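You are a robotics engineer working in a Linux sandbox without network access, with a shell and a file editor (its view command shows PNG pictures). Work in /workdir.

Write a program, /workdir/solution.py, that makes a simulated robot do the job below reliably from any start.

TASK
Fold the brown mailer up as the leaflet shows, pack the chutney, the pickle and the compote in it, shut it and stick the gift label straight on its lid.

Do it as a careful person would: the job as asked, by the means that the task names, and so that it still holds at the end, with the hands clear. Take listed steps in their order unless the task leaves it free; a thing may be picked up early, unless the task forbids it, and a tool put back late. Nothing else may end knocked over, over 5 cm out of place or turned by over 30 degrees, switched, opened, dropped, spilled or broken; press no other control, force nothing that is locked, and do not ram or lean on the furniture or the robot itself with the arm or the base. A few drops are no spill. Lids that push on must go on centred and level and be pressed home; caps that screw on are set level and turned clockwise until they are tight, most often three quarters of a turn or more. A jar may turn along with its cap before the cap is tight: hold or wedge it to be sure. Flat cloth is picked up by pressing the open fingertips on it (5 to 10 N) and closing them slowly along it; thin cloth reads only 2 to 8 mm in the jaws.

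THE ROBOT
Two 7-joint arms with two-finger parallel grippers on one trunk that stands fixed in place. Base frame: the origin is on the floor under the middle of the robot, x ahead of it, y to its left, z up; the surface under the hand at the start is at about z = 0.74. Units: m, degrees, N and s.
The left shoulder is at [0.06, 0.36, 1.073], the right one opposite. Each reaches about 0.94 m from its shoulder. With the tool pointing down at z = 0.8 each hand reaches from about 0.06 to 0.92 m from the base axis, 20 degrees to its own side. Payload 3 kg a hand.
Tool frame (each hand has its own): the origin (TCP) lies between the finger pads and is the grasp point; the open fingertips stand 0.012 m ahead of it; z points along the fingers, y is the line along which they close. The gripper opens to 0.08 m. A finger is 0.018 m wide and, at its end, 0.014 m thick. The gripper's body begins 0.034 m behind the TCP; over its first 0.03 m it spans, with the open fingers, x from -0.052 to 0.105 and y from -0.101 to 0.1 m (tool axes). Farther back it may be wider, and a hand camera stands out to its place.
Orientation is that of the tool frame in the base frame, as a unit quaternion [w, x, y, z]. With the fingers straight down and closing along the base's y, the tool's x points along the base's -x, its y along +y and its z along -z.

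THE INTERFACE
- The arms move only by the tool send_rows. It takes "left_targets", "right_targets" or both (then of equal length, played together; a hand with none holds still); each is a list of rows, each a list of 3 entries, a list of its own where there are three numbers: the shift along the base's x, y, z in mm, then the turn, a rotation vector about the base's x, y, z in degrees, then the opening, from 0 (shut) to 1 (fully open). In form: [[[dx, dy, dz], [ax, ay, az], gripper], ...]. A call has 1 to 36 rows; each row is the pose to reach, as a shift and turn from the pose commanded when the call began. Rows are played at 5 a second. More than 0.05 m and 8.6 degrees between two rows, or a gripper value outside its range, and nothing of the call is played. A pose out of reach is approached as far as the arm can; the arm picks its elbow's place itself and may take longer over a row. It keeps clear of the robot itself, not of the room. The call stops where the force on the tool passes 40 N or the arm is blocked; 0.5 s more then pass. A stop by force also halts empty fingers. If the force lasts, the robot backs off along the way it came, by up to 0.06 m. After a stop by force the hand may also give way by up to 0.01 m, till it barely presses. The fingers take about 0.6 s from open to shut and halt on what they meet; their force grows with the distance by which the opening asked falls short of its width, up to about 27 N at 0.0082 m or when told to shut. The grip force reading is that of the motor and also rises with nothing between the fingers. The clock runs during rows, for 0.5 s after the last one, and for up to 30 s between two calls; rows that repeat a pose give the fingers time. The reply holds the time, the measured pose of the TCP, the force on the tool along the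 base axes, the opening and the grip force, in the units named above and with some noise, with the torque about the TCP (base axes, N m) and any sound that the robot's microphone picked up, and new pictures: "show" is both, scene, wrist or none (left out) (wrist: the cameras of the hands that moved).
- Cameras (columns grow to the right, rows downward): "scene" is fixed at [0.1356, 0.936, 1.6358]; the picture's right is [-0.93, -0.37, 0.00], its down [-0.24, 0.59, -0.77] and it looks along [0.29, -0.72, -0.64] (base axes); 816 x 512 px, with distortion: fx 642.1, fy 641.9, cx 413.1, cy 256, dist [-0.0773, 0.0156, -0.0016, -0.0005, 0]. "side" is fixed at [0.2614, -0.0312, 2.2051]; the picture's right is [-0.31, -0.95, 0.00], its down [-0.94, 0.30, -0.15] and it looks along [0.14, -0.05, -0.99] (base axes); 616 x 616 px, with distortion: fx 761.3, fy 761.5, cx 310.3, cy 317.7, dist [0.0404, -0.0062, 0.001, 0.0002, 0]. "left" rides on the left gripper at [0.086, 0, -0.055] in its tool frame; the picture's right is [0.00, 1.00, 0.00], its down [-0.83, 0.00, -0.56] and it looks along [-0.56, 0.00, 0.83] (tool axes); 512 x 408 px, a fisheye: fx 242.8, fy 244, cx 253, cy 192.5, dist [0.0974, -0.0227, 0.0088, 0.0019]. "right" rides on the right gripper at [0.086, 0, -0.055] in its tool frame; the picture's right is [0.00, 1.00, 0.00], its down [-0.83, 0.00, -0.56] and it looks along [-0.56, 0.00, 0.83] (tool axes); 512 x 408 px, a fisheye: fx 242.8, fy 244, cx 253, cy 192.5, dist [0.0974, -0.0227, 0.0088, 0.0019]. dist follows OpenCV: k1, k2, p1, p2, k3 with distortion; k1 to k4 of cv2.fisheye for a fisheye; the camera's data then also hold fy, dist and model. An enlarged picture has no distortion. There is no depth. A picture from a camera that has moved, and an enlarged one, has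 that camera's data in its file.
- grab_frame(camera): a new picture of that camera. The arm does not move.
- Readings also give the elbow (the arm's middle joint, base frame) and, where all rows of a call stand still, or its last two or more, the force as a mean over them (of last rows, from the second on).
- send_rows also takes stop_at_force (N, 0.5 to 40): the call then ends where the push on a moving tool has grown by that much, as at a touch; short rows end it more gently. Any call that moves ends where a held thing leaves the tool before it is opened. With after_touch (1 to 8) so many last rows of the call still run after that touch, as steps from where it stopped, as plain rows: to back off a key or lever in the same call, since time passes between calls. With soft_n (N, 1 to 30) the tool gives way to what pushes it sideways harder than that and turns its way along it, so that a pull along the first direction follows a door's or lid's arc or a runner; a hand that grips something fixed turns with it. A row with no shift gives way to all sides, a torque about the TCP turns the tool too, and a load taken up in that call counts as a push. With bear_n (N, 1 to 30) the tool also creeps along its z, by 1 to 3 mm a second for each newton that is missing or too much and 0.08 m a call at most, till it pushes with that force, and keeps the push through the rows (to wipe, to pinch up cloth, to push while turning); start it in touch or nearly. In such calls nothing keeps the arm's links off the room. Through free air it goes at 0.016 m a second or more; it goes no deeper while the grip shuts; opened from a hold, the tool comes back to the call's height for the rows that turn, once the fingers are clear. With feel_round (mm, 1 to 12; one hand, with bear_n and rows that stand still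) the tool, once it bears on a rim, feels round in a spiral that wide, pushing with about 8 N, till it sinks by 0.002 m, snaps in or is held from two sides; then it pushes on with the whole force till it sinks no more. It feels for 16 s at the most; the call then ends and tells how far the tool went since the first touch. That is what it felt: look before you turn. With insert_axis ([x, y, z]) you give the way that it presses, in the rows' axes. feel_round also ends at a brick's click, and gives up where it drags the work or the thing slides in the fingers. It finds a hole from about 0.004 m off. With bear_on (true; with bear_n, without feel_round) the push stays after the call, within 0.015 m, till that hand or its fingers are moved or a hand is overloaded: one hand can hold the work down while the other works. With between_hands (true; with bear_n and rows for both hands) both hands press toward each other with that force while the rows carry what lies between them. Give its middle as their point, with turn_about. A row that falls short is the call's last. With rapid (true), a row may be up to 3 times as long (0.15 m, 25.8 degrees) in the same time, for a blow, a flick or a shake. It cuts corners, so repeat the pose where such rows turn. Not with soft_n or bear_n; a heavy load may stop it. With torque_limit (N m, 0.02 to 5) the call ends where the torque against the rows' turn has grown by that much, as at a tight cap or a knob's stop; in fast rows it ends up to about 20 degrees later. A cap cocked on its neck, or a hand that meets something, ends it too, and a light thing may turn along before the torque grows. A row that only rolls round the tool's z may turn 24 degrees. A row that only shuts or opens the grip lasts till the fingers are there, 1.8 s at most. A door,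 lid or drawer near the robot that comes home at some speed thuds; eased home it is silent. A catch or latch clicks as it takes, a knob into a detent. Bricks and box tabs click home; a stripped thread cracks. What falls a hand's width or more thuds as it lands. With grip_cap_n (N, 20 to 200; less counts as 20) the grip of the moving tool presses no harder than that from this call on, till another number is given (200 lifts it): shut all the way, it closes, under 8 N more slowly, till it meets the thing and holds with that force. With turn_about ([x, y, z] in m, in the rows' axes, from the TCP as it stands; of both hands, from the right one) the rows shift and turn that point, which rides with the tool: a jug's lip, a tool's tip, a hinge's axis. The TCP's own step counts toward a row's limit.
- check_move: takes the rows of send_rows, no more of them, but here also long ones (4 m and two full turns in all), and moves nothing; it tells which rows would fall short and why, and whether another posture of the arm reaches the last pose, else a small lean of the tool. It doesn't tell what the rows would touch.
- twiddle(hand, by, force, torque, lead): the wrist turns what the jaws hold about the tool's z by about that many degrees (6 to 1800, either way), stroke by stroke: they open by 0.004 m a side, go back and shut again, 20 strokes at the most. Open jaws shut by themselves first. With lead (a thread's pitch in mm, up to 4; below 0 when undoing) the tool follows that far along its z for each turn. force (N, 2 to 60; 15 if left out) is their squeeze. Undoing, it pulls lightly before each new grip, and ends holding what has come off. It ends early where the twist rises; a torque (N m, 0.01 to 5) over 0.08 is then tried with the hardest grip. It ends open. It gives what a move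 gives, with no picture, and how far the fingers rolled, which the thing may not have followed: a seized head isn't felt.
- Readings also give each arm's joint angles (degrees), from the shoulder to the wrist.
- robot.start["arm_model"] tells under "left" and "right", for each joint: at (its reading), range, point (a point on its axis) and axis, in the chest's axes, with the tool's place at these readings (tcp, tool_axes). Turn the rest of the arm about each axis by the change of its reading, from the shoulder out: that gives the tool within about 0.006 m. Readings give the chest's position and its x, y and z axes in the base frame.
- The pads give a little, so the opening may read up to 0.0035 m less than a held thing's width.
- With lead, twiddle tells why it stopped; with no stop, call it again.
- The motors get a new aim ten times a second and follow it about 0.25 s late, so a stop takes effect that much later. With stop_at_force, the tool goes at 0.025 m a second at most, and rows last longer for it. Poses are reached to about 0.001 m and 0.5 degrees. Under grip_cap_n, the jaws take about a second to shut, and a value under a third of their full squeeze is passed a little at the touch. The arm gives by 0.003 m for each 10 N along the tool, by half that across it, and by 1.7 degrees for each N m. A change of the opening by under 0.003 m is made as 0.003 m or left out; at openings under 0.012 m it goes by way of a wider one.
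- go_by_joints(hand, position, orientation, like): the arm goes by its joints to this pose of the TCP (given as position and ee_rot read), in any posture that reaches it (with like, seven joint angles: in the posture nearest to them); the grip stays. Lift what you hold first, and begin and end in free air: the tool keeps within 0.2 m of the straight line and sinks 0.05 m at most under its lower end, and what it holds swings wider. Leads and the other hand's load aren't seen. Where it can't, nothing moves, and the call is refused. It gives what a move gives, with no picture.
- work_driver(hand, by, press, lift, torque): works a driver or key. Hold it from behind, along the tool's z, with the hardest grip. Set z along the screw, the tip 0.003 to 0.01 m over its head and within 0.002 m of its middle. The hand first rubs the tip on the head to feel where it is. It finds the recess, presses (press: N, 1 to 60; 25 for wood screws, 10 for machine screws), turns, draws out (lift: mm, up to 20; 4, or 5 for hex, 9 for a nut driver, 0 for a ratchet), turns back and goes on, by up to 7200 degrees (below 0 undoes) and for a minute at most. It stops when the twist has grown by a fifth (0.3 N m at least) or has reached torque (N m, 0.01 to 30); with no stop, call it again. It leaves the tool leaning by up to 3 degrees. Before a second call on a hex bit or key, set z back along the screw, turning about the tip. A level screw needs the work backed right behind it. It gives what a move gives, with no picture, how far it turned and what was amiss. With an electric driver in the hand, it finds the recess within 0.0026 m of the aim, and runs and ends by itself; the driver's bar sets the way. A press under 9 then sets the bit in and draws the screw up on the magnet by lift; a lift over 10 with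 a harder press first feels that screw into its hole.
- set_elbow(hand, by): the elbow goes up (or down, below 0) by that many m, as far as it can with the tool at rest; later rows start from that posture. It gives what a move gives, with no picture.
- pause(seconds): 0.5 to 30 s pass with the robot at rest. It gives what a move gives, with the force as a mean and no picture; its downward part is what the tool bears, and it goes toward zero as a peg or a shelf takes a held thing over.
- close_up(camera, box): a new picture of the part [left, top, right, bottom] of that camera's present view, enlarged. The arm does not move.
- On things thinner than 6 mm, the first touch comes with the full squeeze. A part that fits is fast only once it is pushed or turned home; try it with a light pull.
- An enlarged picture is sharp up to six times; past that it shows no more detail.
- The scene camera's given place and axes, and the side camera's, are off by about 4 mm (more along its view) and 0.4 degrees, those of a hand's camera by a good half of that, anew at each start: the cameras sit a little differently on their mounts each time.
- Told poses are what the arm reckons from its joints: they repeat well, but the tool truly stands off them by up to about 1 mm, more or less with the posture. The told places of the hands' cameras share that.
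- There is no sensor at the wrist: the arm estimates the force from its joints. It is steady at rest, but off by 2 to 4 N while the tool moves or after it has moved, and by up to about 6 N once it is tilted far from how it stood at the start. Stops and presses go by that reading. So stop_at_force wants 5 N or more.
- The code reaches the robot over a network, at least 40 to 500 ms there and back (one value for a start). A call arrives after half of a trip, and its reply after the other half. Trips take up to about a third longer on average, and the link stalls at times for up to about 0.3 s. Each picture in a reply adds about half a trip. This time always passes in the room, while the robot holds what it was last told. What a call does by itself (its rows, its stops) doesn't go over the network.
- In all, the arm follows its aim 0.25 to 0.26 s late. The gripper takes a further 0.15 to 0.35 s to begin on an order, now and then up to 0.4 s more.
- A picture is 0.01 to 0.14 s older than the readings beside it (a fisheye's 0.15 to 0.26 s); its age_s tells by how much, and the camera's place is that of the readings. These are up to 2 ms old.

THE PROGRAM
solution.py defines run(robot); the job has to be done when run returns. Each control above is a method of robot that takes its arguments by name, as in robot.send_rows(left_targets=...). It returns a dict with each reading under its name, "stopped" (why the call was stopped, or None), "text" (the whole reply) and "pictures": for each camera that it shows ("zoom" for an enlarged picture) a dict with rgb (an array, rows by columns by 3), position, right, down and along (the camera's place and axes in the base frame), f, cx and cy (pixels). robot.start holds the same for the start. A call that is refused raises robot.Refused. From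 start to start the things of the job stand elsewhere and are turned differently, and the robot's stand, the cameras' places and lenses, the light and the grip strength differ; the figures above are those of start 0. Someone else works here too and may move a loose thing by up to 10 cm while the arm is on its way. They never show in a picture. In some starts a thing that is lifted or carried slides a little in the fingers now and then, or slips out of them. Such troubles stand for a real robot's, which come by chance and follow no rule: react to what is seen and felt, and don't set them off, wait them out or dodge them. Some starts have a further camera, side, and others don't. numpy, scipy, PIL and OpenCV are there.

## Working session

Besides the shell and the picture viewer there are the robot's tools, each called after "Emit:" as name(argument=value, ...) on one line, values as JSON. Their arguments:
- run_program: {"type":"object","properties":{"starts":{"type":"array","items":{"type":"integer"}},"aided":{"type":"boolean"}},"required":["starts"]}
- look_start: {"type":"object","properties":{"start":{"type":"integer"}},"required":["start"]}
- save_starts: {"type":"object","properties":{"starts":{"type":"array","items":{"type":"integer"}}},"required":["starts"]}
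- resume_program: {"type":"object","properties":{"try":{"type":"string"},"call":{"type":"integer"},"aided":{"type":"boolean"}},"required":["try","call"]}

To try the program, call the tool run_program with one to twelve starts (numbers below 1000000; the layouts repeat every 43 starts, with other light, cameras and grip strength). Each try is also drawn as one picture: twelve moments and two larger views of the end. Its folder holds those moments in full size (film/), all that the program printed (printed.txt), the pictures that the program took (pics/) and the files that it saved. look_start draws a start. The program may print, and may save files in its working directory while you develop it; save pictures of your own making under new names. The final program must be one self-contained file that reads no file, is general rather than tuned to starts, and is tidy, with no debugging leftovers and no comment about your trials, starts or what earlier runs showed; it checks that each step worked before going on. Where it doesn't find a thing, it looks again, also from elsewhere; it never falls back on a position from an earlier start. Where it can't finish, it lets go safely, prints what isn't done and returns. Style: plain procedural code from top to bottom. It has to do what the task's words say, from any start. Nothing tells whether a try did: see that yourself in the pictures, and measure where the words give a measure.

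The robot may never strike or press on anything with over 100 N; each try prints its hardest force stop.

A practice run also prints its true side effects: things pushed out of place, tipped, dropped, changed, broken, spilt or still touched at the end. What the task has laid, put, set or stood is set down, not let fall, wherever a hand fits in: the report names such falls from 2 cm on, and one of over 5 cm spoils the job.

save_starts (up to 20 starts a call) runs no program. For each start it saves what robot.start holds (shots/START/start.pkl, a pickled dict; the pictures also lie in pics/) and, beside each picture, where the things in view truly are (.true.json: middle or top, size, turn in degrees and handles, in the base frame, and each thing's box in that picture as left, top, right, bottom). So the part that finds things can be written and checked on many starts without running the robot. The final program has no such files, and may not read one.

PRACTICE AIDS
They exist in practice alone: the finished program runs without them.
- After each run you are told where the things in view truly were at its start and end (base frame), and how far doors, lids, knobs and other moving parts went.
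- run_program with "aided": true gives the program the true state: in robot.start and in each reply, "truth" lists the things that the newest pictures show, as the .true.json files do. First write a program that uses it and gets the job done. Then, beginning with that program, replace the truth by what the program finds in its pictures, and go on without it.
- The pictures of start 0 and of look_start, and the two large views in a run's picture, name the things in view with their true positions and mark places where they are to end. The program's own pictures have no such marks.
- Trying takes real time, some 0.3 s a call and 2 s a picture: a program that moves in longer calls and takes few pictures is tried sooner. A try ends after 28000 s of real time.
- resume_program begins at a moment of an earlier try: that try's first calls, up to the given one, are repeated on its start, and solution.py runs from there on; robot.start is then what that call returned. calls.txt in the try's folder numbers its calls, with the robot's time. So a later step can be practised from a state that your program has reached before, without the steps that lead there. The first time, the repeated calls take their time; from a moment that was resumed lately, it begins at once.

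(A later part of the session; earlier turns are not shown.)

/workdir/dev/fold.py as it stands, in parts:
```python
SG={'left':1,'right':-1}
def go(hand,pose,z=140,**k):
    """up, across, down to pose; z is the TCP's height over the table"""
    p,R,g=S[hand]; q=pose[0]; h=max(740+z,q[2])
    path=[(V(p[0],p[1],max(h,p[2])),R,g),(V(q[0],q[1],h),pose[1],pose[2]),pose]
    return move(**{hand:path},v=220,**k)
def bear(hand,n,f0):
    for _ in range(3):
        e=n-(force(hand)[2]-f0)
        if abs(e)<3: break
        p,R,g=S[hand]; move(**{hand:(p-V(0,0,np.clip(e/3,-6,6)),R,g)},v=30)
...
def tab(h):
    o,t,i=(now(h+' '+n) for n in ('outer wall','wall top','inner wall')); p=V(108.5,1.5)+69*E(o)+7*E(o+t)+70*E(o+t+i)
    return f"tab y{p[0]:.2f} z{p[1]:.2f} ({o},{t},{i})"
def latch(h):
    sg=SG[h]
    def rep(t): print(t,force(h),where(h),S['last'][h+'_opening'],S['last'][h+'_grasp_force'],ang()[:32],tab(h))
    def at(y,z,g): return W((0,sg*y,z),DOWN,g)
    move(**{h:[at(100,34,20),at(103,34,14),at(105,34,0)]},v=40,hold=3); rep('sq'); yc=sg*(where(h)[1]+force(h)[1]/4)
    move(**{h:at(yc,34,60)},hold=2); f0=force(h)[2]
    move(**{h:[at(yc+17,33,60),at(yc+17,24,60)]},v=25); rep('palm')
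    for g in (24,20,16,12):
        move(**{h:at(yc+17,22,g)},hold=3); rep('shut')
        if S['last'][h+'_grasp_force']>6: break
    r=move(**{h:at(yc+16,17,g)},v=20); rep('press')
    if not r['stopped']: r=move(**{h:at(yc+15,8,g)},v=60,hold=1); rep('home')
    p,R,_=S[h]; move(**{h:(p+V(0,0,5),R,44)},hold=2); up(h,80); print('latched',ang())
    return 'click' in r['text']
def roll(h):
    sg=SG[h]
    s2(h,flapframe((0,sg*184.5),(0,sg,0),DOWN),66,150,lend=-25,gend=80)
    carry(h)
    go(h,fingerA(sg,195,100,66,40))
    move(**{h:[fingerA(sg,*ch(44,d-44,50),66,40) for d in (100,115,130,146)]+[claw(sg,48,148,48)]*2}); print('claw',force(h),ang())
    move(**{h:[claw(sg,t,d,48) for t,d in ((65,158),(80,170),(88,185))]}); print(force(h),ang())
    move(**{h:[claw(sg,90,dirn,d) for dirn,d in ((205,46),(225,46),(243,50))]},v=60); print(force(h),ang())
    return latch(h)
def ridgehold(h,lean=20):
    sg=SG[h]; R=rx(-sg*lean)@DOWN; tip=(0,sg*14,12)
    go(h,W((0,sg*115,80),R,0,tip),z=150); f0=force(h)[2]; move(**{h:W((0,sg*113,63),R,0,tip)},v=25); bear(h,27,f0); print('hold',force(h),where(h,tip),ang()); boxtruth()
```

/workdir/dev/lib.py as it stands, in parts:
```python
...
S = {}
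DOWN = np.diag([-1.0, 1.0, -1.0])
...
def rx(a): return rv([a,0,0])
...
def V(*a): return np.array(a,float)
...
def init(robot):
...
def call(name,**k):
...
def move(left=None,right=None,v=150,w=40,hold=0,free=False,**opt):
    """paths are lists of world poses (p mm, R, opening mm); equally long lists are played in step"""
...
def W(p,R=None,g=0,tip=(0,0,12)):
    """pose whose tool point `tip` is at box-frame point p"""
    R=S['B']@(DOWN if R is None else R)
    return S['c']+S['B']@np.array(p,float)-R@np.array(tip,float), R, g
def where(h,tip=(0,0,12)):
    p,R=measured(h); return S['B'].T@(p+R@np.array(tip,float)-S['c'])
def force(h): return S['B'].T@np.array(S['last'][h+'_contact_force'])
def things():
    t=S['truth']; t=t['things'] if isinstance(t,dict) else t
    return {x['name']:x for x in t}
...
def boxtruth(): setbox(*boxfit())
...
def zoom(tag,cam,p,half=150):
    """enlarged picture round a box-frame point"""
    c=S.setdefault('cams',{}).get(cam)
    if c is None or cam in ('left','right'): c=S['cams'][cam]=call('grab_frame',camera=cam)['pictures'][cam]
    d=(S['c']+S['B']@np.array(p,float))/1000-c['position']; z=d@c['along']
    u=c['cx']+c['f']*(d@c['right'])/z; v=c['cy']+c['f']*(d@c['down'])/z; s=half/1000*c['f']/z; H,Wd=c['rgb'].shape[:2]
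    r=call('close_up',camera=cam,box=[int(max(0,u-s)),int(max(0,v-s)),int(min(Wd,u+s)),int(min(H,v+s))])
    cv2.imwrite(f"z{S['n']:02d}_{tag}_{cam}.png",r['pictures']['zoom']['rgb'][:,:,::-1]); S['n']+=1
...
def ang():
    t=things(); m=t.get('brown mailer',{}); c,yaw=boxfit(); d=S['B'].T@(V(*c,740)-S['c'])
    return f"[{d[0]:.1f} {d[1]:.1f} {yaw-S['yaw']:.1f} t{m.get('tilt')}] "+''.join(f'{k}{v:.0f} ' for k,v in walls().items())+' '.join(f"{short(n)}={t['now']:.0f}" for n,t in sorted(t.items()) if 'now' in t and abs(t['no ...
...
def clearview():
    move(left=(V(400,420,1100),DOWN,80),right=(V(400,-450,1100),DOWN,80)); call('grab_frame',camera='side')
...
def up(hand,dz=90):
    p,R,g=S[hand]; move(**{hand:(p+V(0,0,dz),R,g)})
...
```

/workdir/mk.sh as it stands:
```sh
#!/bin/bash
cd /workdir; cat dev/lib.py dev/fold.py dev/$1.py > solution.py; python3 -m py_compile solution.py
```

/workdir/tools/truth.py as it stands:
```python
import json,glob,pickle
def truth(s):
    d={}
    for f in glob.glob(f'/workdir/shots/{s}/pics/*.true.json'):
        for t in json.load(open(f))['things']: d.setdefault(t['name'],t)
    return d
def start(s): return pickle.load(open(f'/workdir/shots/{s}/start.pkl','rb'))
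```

```bash
cd /workdir; head -16 $(ls -d runs/* | tail -1)/printed.txt | tail -9
```

```text
[-0.1  3.7  1.5] [0.4 0.1 -0.3 t0] B92 F91 L91 liw=93 llw=-3 low=88 lwt=3 rbe=94
[-1.2 -1.4  2.2] [0.2 -0.9 -0.2 t0] B91 F91 L90 liw=141 low=90 lwt=10 rbe=94
sq [-0.5 -3.9 -0.5] [  0.3 103.9  34.2] 0.0135 22.3 [0.1 1.1 -0.1 t0] B91 F91 L90 li tab y92.10 z6.67 (90.5,40.6,129.7)
palm [-3.3  0.3 16.2] [  0.7 118.9  29.9] 0.06 0.6 [-0.0 1.2 -0.3 t0] B91 F91 L90 l tab y81.72 z10.11 (90.2,33.3,127.6)
shut [-1.8 -7.4 14.4] [  0.8 115.   28.3] 0.0264 6.7 [-0.0 1.2 -0.3 t0] B91 F91 L90 l tab y101.98 z4.04 (90.4,59.2,120.4)
press [-2.9 -3.9 23.5] [  0.7 114.8  27.4] 0.0258 4.8 [-0.0 1.2 -0.3 t0] B91 F91 L90 l tab y102.01 z3.12 (90.1,67.9,112.1)
  SOUND heard: click, click
  STOP stopped in row 2 (left hand): the force on the tool passed its limit at 47 N (the readings
home [-0.4  0.6  1.2] [  1.5 113.1  26.6] 0.0354 0.1 [0.7 2.0 -0.4 t0] B91 F91 L90 li tab y100.77 z0.88 (89.6,87.4,92.0)
```

```bash
cd /workdir; python3 - <<'EOF'
s=open('dev/fold.py').read()
a=s.index('def latch(h):'); b=s.index('def roll(h):')
s=s[:a]+'''def latch(h):
    sg=SG[h]; o='left' if h=='right' else 'right'
    def rep(t): print(t,force(h),where(h),S['last'][h+'_opening'],S['last'][h+'_grasp_force'],ang()[:32],tab(h),force(o))
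    def at(y,z,g): return W((0,sg*y,z),DOWN,g)
    move(**{h:[at(100,34,20),at(103,34,14),at(104,34,0)]},v=40,hold=3); rep('sq')
    y=sg*(where(h)[1]+force(h)[1]/4)+S['last'][h+'_opening']*500+11
    move(**{h:at(y-16,34,60)},hold=2); f0=force(h)[2]
    move(**{h:[at(y,33,60),at(y,24,56)]},v=25); rep('palm')
    move(**{h:[at(y,23,g) for g in (50,45,40,36,32)]})
    for g in (28,24,20,16):
        move(**{h:at(y,22,g)},hold=2); rep('shut')
        if S['last'][h+'_grasp_force']>6: break
    r=move(**{h:at(y-1,17,g)},v=20); rep('press')
    if not r['stopped']: r=move(**{h:at(y-2,8,g)},v=60,hold=1); rep('home')
    p,R,_=S[h]; move(**{h:(p+V(0,0,5),R,44)},hold=2); up(h,80); print('latched',ang())
    return 'click' in r['text']
'''+s[b:]
a=s.index('def ridgehold')
s=s[:a]+'''def ridgehold(h,lean=12):
    sg=SG[h]; R=rx(-sg*lean)@DOWN; tip=(0,-sg*30,-35)
    go(h,W((0,sg*107,82),R,80,tip),z=150); f0=force(h)[2]; move(**{h:[W((0,sg*114,74),R,80,tip),W((0,sg*114,64),R,80,tip)]},v=25); bear(h,22,f0); print('hold',force(h),where(h,tip),ang()); boxtruth()
'''
open('dev/fold.py','w').write(s)
EOF
./mk.sh e23; grep -n "" runs/059_start12/calls.txt | sed -n '85,125p' | cut -c1-100
```

```text
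85:85 190.0 s send_rows
86:86 191.2 s send_rows
87:87 191.3 s grab_frame
88:88 193.8 s send_rows
89:89 197.8 s send_rows
90:90 199.9 s send_rows
91:91 201.9 s send_rows
92:92 204.4 s send_rows
93:93 206.4 s send_rows
94:94 207.6 s send_rows
95:95 209.5 s send_rows
96:96 210.5 s send_rows
97:97 213.2 s send_rows
98:98 215.4 s send_rows
99:99 217.2 s send_rows
100:100 219.1 s send_rows
101:101 220.9 s send_rows
102:102 222.6 s send_rows
103:103 224.4 s send_rows
104:104 226.7 s send_rows
105:105 227.7 s send_rows
106:106 228.7 s send_rows
107:107 229.9 s send_rows
108:108 231.1 s send_rows
109:109 232.5 s send_rows
110:110 233.7 s send_rows
111:111 238.4 s go_by_joints
112:112 238.6 s grab_frame
113:113 241.2 s send_rows
114:114 242.7 s send_rows
115:115 243.6 s send_rows
116:116 244.4 s send_rows
117:117 244.5 s grab_frame
118:118 246.6 s send_rows
119:119 250.7 s send_rows
120:120 253.5 s send_rows
121:121 255.7 s send_rows
122:122 257.9 s send_rows
123:123 259.9 s send_rows
124:124 261.1 s send_rows
125:125 263.0 s send_rows
```

Emit:
resume_program(try="039_start12", call=86, aided=true)

```text
start 12: the program ran to its end; ended at 290 s after 56 calls; force stops 3, the hardest at 50 N; side effects: jam box left roll is still touched; picture: runs/060_start12/film.png
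truly, at the start (base frame, m): brown mailer middle [0.461, -0.05, 0.741], turned -81.0 degrees; chutney middle [0.749, 0.117, 0.762], turned -11.0 degrees; brown mailer inside top [0.465, -0.05, 0.743], turned -81.0 degrees; pickle middle [0.563, 0.342, 0.762], turned -173.0 degrees; compote middle [0.644, 0.242, 0.762], turned -111.0 degrees; gift label middle [0.583, -0.459, 0.815], turned -76.0 degrees; brown mailer left inner wall middle [0.426, 0.165, 0.742], turned to 0.0 degrees (shut 90.0, open 0.0); brown mailer left back ear middle [0.538, 0.099, 0.742], turned to 0.0 degrees (shut 90.0, open 0.0); brown mailer left wall top middle [0.432, 0.128, 0.742], turned to 0.0 degrees (shut 90.0, open 0.0); brown mailer left outer wall middle [0.438, 0.091, 0.742], turned to 0.0 degrees (shut 90.0, open 0.0); brown mailer right wall top middle [0.491, -0.229, 0.742], turned to 0.0 degrees (shut 90.0, open 0.0); brown mailer right outer wall middle [0.485, -0.191, 0.742], turned to 0.0 degrees (shut 90.0, open 0.0); brown mailer right inner wall middle [0.497, -0.265, 0.742], turned to 0.0 degrees (shut 90.0, open 0.0); brown mailer left lid wing middle [0.64, 0.104, 0.742], turned to 0.0 degrees (shut 90.0, open 0.0); brown mailer right front ear middle [0.385, -0.2, 0.741], turned to 0.0 degrees (shut 90.0, open 0.0); brown mailer right back ear middle [0.582, -0.167, 0.742], turned to 0.0 degrees (shut 90.0, open 0.0)
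truly, at the end (base frame, m): brown mailer middle [0.463, -0.054, 0.741], turned -77.0 degrees; chutney middle [0.749, 0.118, 0.762], turned -11.0 degrees; brown mailer inside top [0.467, -0.053, 0.743], turned -77.0 degrees; pickle middle [0.563, 0.342, 0.762], turned -173.0 degrees; compote middle [0.644, 0.242, 0.762], turned -111.0 degrees; gift label middle [0.583, -0.459, 0.815], turned -76.0 degrees; brown mailer left outer wall middle [0.439, 0.052, 0.776], turned to 89.6 degrees (shut 90.0, open 0.0); brown mailer left inner wall middle [0.44, 0.045, 0.777], turned to 91.8 degrees (shut 90.0, open 0.0); brown mailer left back ear middle [0.475, 0.056, 0.775], turned to 89.6 degrees (shut 90.0, open 0.0); brown mailer left front ear middle [0.404, 0.04, 0.775], turned to 89.6 degrees (shut 90.0, open 0.0); brown mailer right wall top middle [0.486, -0.157, 0.811], turned to 89.0 degrees (shut 90.0, open 0.0); brown mailer left wall top middle [0.439, 0.048, 0.811], turned to 87.6 degrees (shut 90.0, open 0.0); brown mailer right lid wing middle [0.557, -0.159, 0.877], turned to -0.8 degrees (shut 90.0, open 0.0); brown mailer right inner wall middle [0.485, -0.153, 0.777], turned to 90.4 degrees (shut 90.0, open 0.0); brown mailer right outer wall middle [0.487, -0.16, 0.776], turned to 89.6 degrees (shut 90.0, open 0.0); brown mailer right back ear middle [0.522, -0.149, 0.775], turned to 89.6 degrees (shut 90.0, open 0.0)
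truly, parts that move: brown mailer left inner wall turns from 90 (shut) to 0 (open) degrees: 0 at the start, 0 to 141.1 on the way, 91.8 at the end; brown mailer left back ear turns from 90 (shut) to 0 (open) degrees: 0 at the start, 0 to 90.3 on the way, 89.6 at the end; brown mailer left wall top turns from 90 (shut) to 0 (open) degrees: 0 at the start, -2.8 to 89.2 on the way, 87.6 at the end; brown mailer left outer wall turns from 90 (shut) to 0 (open) degrees: 0 at the start, 0 to 90.5 on the way, 89.6 at the end; brown mailer right wall top turns from 90 (shut) to 0 (open) degrees: 0 at the start, -2.7 to 89.1 on the way, 89 at the end; brown mailer right outer wall turns from 90 (shut) to 0 (open) degrees: 0 at the start, 0 to 90.5 on the way, 89.6 at the end; brown mailer right inner wall turns from 90 (shut) to 0 (open) degrees: 0 at the start, 0 to 140.8 on the way, 90.4 at the end; brown mailer left lid wing turns from 90 (shut) to 0 (open) degrees: 0 at the start, -4.4 to 1.2 on the way, -1.5 at the end
t0] B91 F91 L90 liw=90 low=90 lwt=89 rfe=87
free [1.1 2.9 0.8 t0] B91 F90 L89 liw=90 low=90 lwt=89 riw=27
posture right [ 97. -30. -89. 143. -43.  47.  30.] 0.0 q[ 97 -27 -88 143 -40  45  28] sw28
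hold [-4.9  0.5 21.1] [ -1.2 112.1  71.1] [0.0 0.0 0.0 t0] B90 F90 L89 BACK=90 FRONT=90 liw=90 low=90 lwt=89 riw=27
[0.0 0.0 0.0 t0] B90 F90 L89 BACK=90 FRONT=90 liw=90 low=90 lwt=89 riw=27
s2 right [ 0.4 -0.5  1.1] [0.0 -0.0 0.0 t0] B90 F90 liw=90 low=90 lwt=89 rfe=87 riw=141 row=2 rwt=10 -> [0.1 0.1 0.1 t0] B90 F90 liw=90 low=90 lwt=89 rfe=87 riw=72
pinch [-0.3  0.5  0.2] 0.0027 [0.0 0.0 0.0 t0] B90 F89 liw=90 low=90 lwt=89 rfe=87 riw=83 rwt=2
carry [-3.1 -0.5 -0.6] [0.6 -0.2 0.1 t0] B90 F89 L89 liw=90 low=90 lwt=89 riw=16 row=87 rwt=-3
carry rest [0.6 -0.2 0.1 t0] B90 F89 L89 liw=90 low=90 lwt=89 riw=55 row=40
claw [-0.1  0.   1.4] [0.0 0.0 0.0 t0] B90 F89 liw=90 low=90 lwt=89 riw=94 row=49 rwt=5
[ 0.  -0.8  0.5] [0.0 0.0 0.0 t0] B90 F89 liw=90 low=90 lwt=89 riw=92 row=89 rwt=5
[-1.   2.1  5.5] [0.2 1.0 0.0 t0] B89 F89 liw=90 low=90 lwt=89 riw=140 row=90 rwt=13
  STOP stopped in row 4 (left hand): the force on the tool passed its limit at 40 N (the readings
sq [-1.4 -0.9  1.3] [ -0.4 -99.1  34. ] 0.012 29.2 [-0.8 3.9 -0.2 t0] B89 F89 liw=9 tab y94.74 z6.02 (90.5,43.6,129.1) [-2.   1.9  5.4]
palm [-5.   0.2 19.2] [   0.7 -115.5   30.2] 0.0576 0.2 [-1.1 -4.9 0.1 t0] B89 F89 liw=9 tab y75.60 z12.33 (88.8,42.8,113.3) [ 0.3 -2.3 -1.3]
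shut [-4.   4.1 20.4] [   1.  -113.3   29.6] 0.0279 0.6 [-1.1 -5.2 0.2 t0] B89 F89 liw=9 tab y93.02 z5.37 (90.0,53.4,118.5) [ 0.1 -2.2 -0.4]
shut [-2.4  4.  17.7] [   1.1 -113.6   29.2] 0.024 0.6 [-1.1 -5.2 0.2 t0] B89 F89 liw=9 tab y95.64 z4.61 (90.0,57.5,116.8) [-0.3 -2.2 -0.2]
shut [-2.9  4.3 17. ] [   1.1 -113.1   28.5] 0.0201 1.0 [-0.8 -5.3 0.4 t0] B89 F89 liw=9 tab y98.06 z3.69 (90.0,64.0,112.6) [-0.1 -2.5 -0.4]
shut [-0.8  5.8 17. ] [   1.1 -113.    28.2] 0.0165 1.3 [-0.9 -5.6 0.4 t0] B89 F89 liw=9 tab y100.80 z3.17 (90.0,67.7,111.3) [ 0.2 -2.9  0.2]
  SOUND heard: click, click
press [-4.5  3.8 23.8] [   1.5 -112.8   26. ] 0.0162 0.1 [-0.9 -5.6 0.4 t0] B89 F89 liw=9 tab y101.89 z1.11 (89.6,85.4,94.9) [ 0.5 -3.  -0.5]
  STOP stopped in row 2 (right hand): the force on the tool passed its limit at 50 N (the reading
home [1.3 0.4 1.5] [   2.  -113.1   26. ] 0.0162 0.0 [0.2 -5.5 0.4 t0] B89 F89 liw=92 tab y100.76 z0.67 (89.6,89.1,90.3) [-0.2 -0.3 -1. ]
latched [0.2 -5.5 0.4 t0] B89 F89 L89 liw=92 low=90 lwt=88 riw=90 row=90 rwt=89
```

```bash
cd /workdir; head -20 $(ls -d runs/* | tail -1)/printed.txt | tail -11
```

```text
sq [-2.1 -0.5 -1. ] [  0.4 104.3  33.8] 0.012 29.5 [-0.2 0.1 -0.1 t0] B91 F91 L90 l tab y94.83 z5.98 (90.5,43.9,128.9) [ 0.6  0.9 19.9]
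palm [-3.6 -1.  14.7] [  1.3 119.7  29.8] 0.0567 0.7 [-0.2 0.1 -0.1 t0] B91 F91 L90 l tab y85.86 z8.42 (90.2,37.5,127.3) [ 1.1  1.1 19.4]
shut [-0.2 -5.8 13.8] [  1.3 116.8  28.3] 0.0309 8.8 [-0.1 0.5 -0.1 t0] B91 F91 L90 l tab y102.04 z4.13 (90.4,58.3,121.3) [ 1.2  1.2 19.6]
press [-1.6 -3.2 24.3] [  1.2 116.3  27.6] 0.0303 6.4 [-0.1 0.5 -0.1 t0] B91 F91 L90 l tab y101.97 z3.30 (90.3,66.1,113.8) [ 1.7  1.2 19.3]
  SOUND heard: click, click
  STOP stopped in row 2 (left hand): the force on the tool passed its limit at 46 N (the readings
home [-0.5 -0.6  0.6] [  2.3 115.4  25.5] 0.0285 1.8 [-0.0 1.0 -0.1 t0] B91 F91 L90 l tab y100.88 z0.65 (89.6,89.2,90.3) [0.1 1.8 6.2]
latched [0.0 1.0 -0.0 t0] B91 F91 L90 liw=90 low=90 lwt=89 rfe=87
free [1.1 2.9 0.8 t0] B91 F90 L89 liw=90 low=90 lwt=89 riw=27
posture right [ 97. -30. -89. 143. -43.  47.  30.] 0.0 q[ 97 -27 -88 143 -40  45  28] sw28
hold [-4.9  0.5 21.1] [ -1.2 112.1  71.1] [0.0 0.0 0.0 t0] B90 F90 L89 BACK=90 FRONT=90 liw=90 low=90 lwt=89 riw=27
```

```bash
cd /workdir
tail -3 runs/060_start12/calls.txt
cat > dev/e24.py <<'EOF'
def run(robot):
    init(robot); up('left'); clearview(); boxtruth(); t=dict(things()); call('grab_frame',camera='scene'); t.update(things())
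    print(ang()); zoom('a','scene',(0,0,80),200); zoom('a','side',(0,0,80),200)
    for n,x in t.items():
        if 'mailer' not in n or 'inside' in n: print(n,{a:b for a,b in x.items() if a not in('name','box')})
    for n,y in (('chutney',-62),('pickle',0),('compote',62)):
        c=np.array(t[n]['centre'])*1000; R=S['B']@DOWN
        go('left',(V(c[0],c[1],740+34),R,80),z=170); f0=force('left'); move(left=(S['left'][0],R,0),hold=3); print(n,S['last']['left_opening'],S['last']['left_grasp_force'])
        up('left',100); call('pause',seconds=1); print(force('left')-f0)
        move(left=[W((0,y,130),DOWN,0)]); zoom('j','scene',(0,y,100),150)
        r=move(left=[W((0,y,40),DOWN,0)]);r=move(left=[W((0,y,25),DOWN,0)],v=30); print(where('left'),force('left')-f0)
        move(left=(*S['left'][:2],62),hold=3); up('left',100)
    clearview(); zoom('a','side',(0,0,80),200)
EOF
./mk.sh e24; python3 - <<'EOF'
import sys; sys.path.insert(0,'tools')
from truth import *
for n,x in truth(12).items():
    if 'mailer' not in n: print(n,{a:b for a,b in x.items() if a not in('name','box')})
EOF
```

```text
140 288.0 s send_rows
141 289.2 s send_rows
142 290.4 s send_rows
chutney {'centre': [0.749, 0.117, 0.762], 'size': [0.052, 0.052, 0.045], 'yaw': -11.0, 'tilt': 0, 'foot_top_z': [0.74, 0.785]}
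pickle {'centre': [0.563, 0.342, 0.762], 'size': [0.052, 0.052, 0.045], 'yaw': -173.0, 'tilt': 0, 'foot_top_z': [0.74, 0.785]}
compote {'centre': [0.644, 0.242, 0.762], 'size': [0.052, 0.052, 0.045], 'yaw': -111.0, 'tilt': 0, 'foot_top_z': [0.74, 0.785]}
gift label {'centre': [0.583, -0.459, 0.815], 'size': [0.076, 0.114, 0.0], 'yaw': -76.0, 'tilt': 0, 'foot_top_z': [0.814, 0.816]}
```

```bash
cd /workdir; cat > tools/pack.py <<'EOF'
import numpy as np
from scipy.optimize import differential_evolution
def rect(c,psi,x0,x1,y0,y1,n=7):
    a=np.radians(psi); ey=np.array([np.sin(a),np.cos(a)]); ex=np.array([np.cos(a),-np.sin(a)])
    t=np.linspace(0,1,n); P=[(x0+(x1-x0)*s,y) for s in t for y in (y0,y1)]+[(x,y0+(y1-y0)*s) for s in t for x in (x0,x1)]
    P=np.array(P); return c+P[:,:1]*ex+P[:,1:]*ey
def clear(v,show=False):
    J=v[:6].reshape(3,2); out=[]
    for i in range(3):
        c=J[i]; psi=v[6+i]
        lo=np.vstack([rect(c,psi,-10,10,29,50),rect(c,psi,-10,10,-50,-29)]); hi=np.vstack([rect(c,psi,-10.5,10.5,40,55),rect(c,psi,-10.5,10.5,-55,-40)])
        body=np.vstack([rect(c,psi,-22,22,-101,101),rect(c,psi,-31,31,-60,60),rect(c,psi,27,52,-35,35)])
        o=[100-abs(hi[:,1]).max(),65-abs(hi[:,0]).max(),65-body[:,0].max()+3]
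        for j in range(i): o+=[np.linalg.norm(lo-J[j],axis=1).min()-26,np.linalg.norm(c-J[j])-52]
        out+=o
        if show: print(c.round(),round(psi),np.round(o,1))
    return min(out)
for seed in range(3):
    r=differential_evolution(lambda v:-clear(v),[(-22,31),(-60,60)]*3+[(-60,60)]*3,seed=seed,maxiter=250,popsize=12,tol=1e-3); print(-r.fun); clear(r.x,True)
EOF
time python3 tools/pack.py
```

```text
3.9072331268907377
[12.  0.] 0 [44.9 42.4  3.9]
[-22.  44.] 33 [ 3.9  3.9 15.9 18.2  3.9]
[-18. -47.] -40 [ 3.9  3.9  4.1 18.8  3.9 25.  39.7]
2.6718058638974753
[-22. -46.] 35 [ 2.7  2.7 13.7]
[7. 0.] -14 [43.8 35.4  2.7  2.7  2.7]
[-18.  49.] 41 [ 2.7  2.8  2.8 29.6 43.5 15.6  2.7]
1.0277583792979037
[-22. -45.] -29 [ 2.2  7.3 22.1]
[-22.  38.] -22 [ 7.2 12.4 28.6  7.9 30.5]
[15. -3.] 0 [41.7 39.5  1.   1.   3.4  1.   3.4]
real	0m56.475s
user	0m57.446s
sys	0m0.155s
```

```bash
cd /workdir; ls; cat mk.sh; nproc; free -g
```

```text
__pycache__
dev
mk.sh
pics
runs
shots
solution.py
start0
tools
view
#!/bin/bash
cd /workdir; cat dev/lib.py dev/fold.py dev/$1.py > solution.py; python3 -m py_compile solution.py
2
               total        used        free      shared  buff/cache   available
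Mem:               3           0           3           0           0           3
Swap:              0           0           0
```

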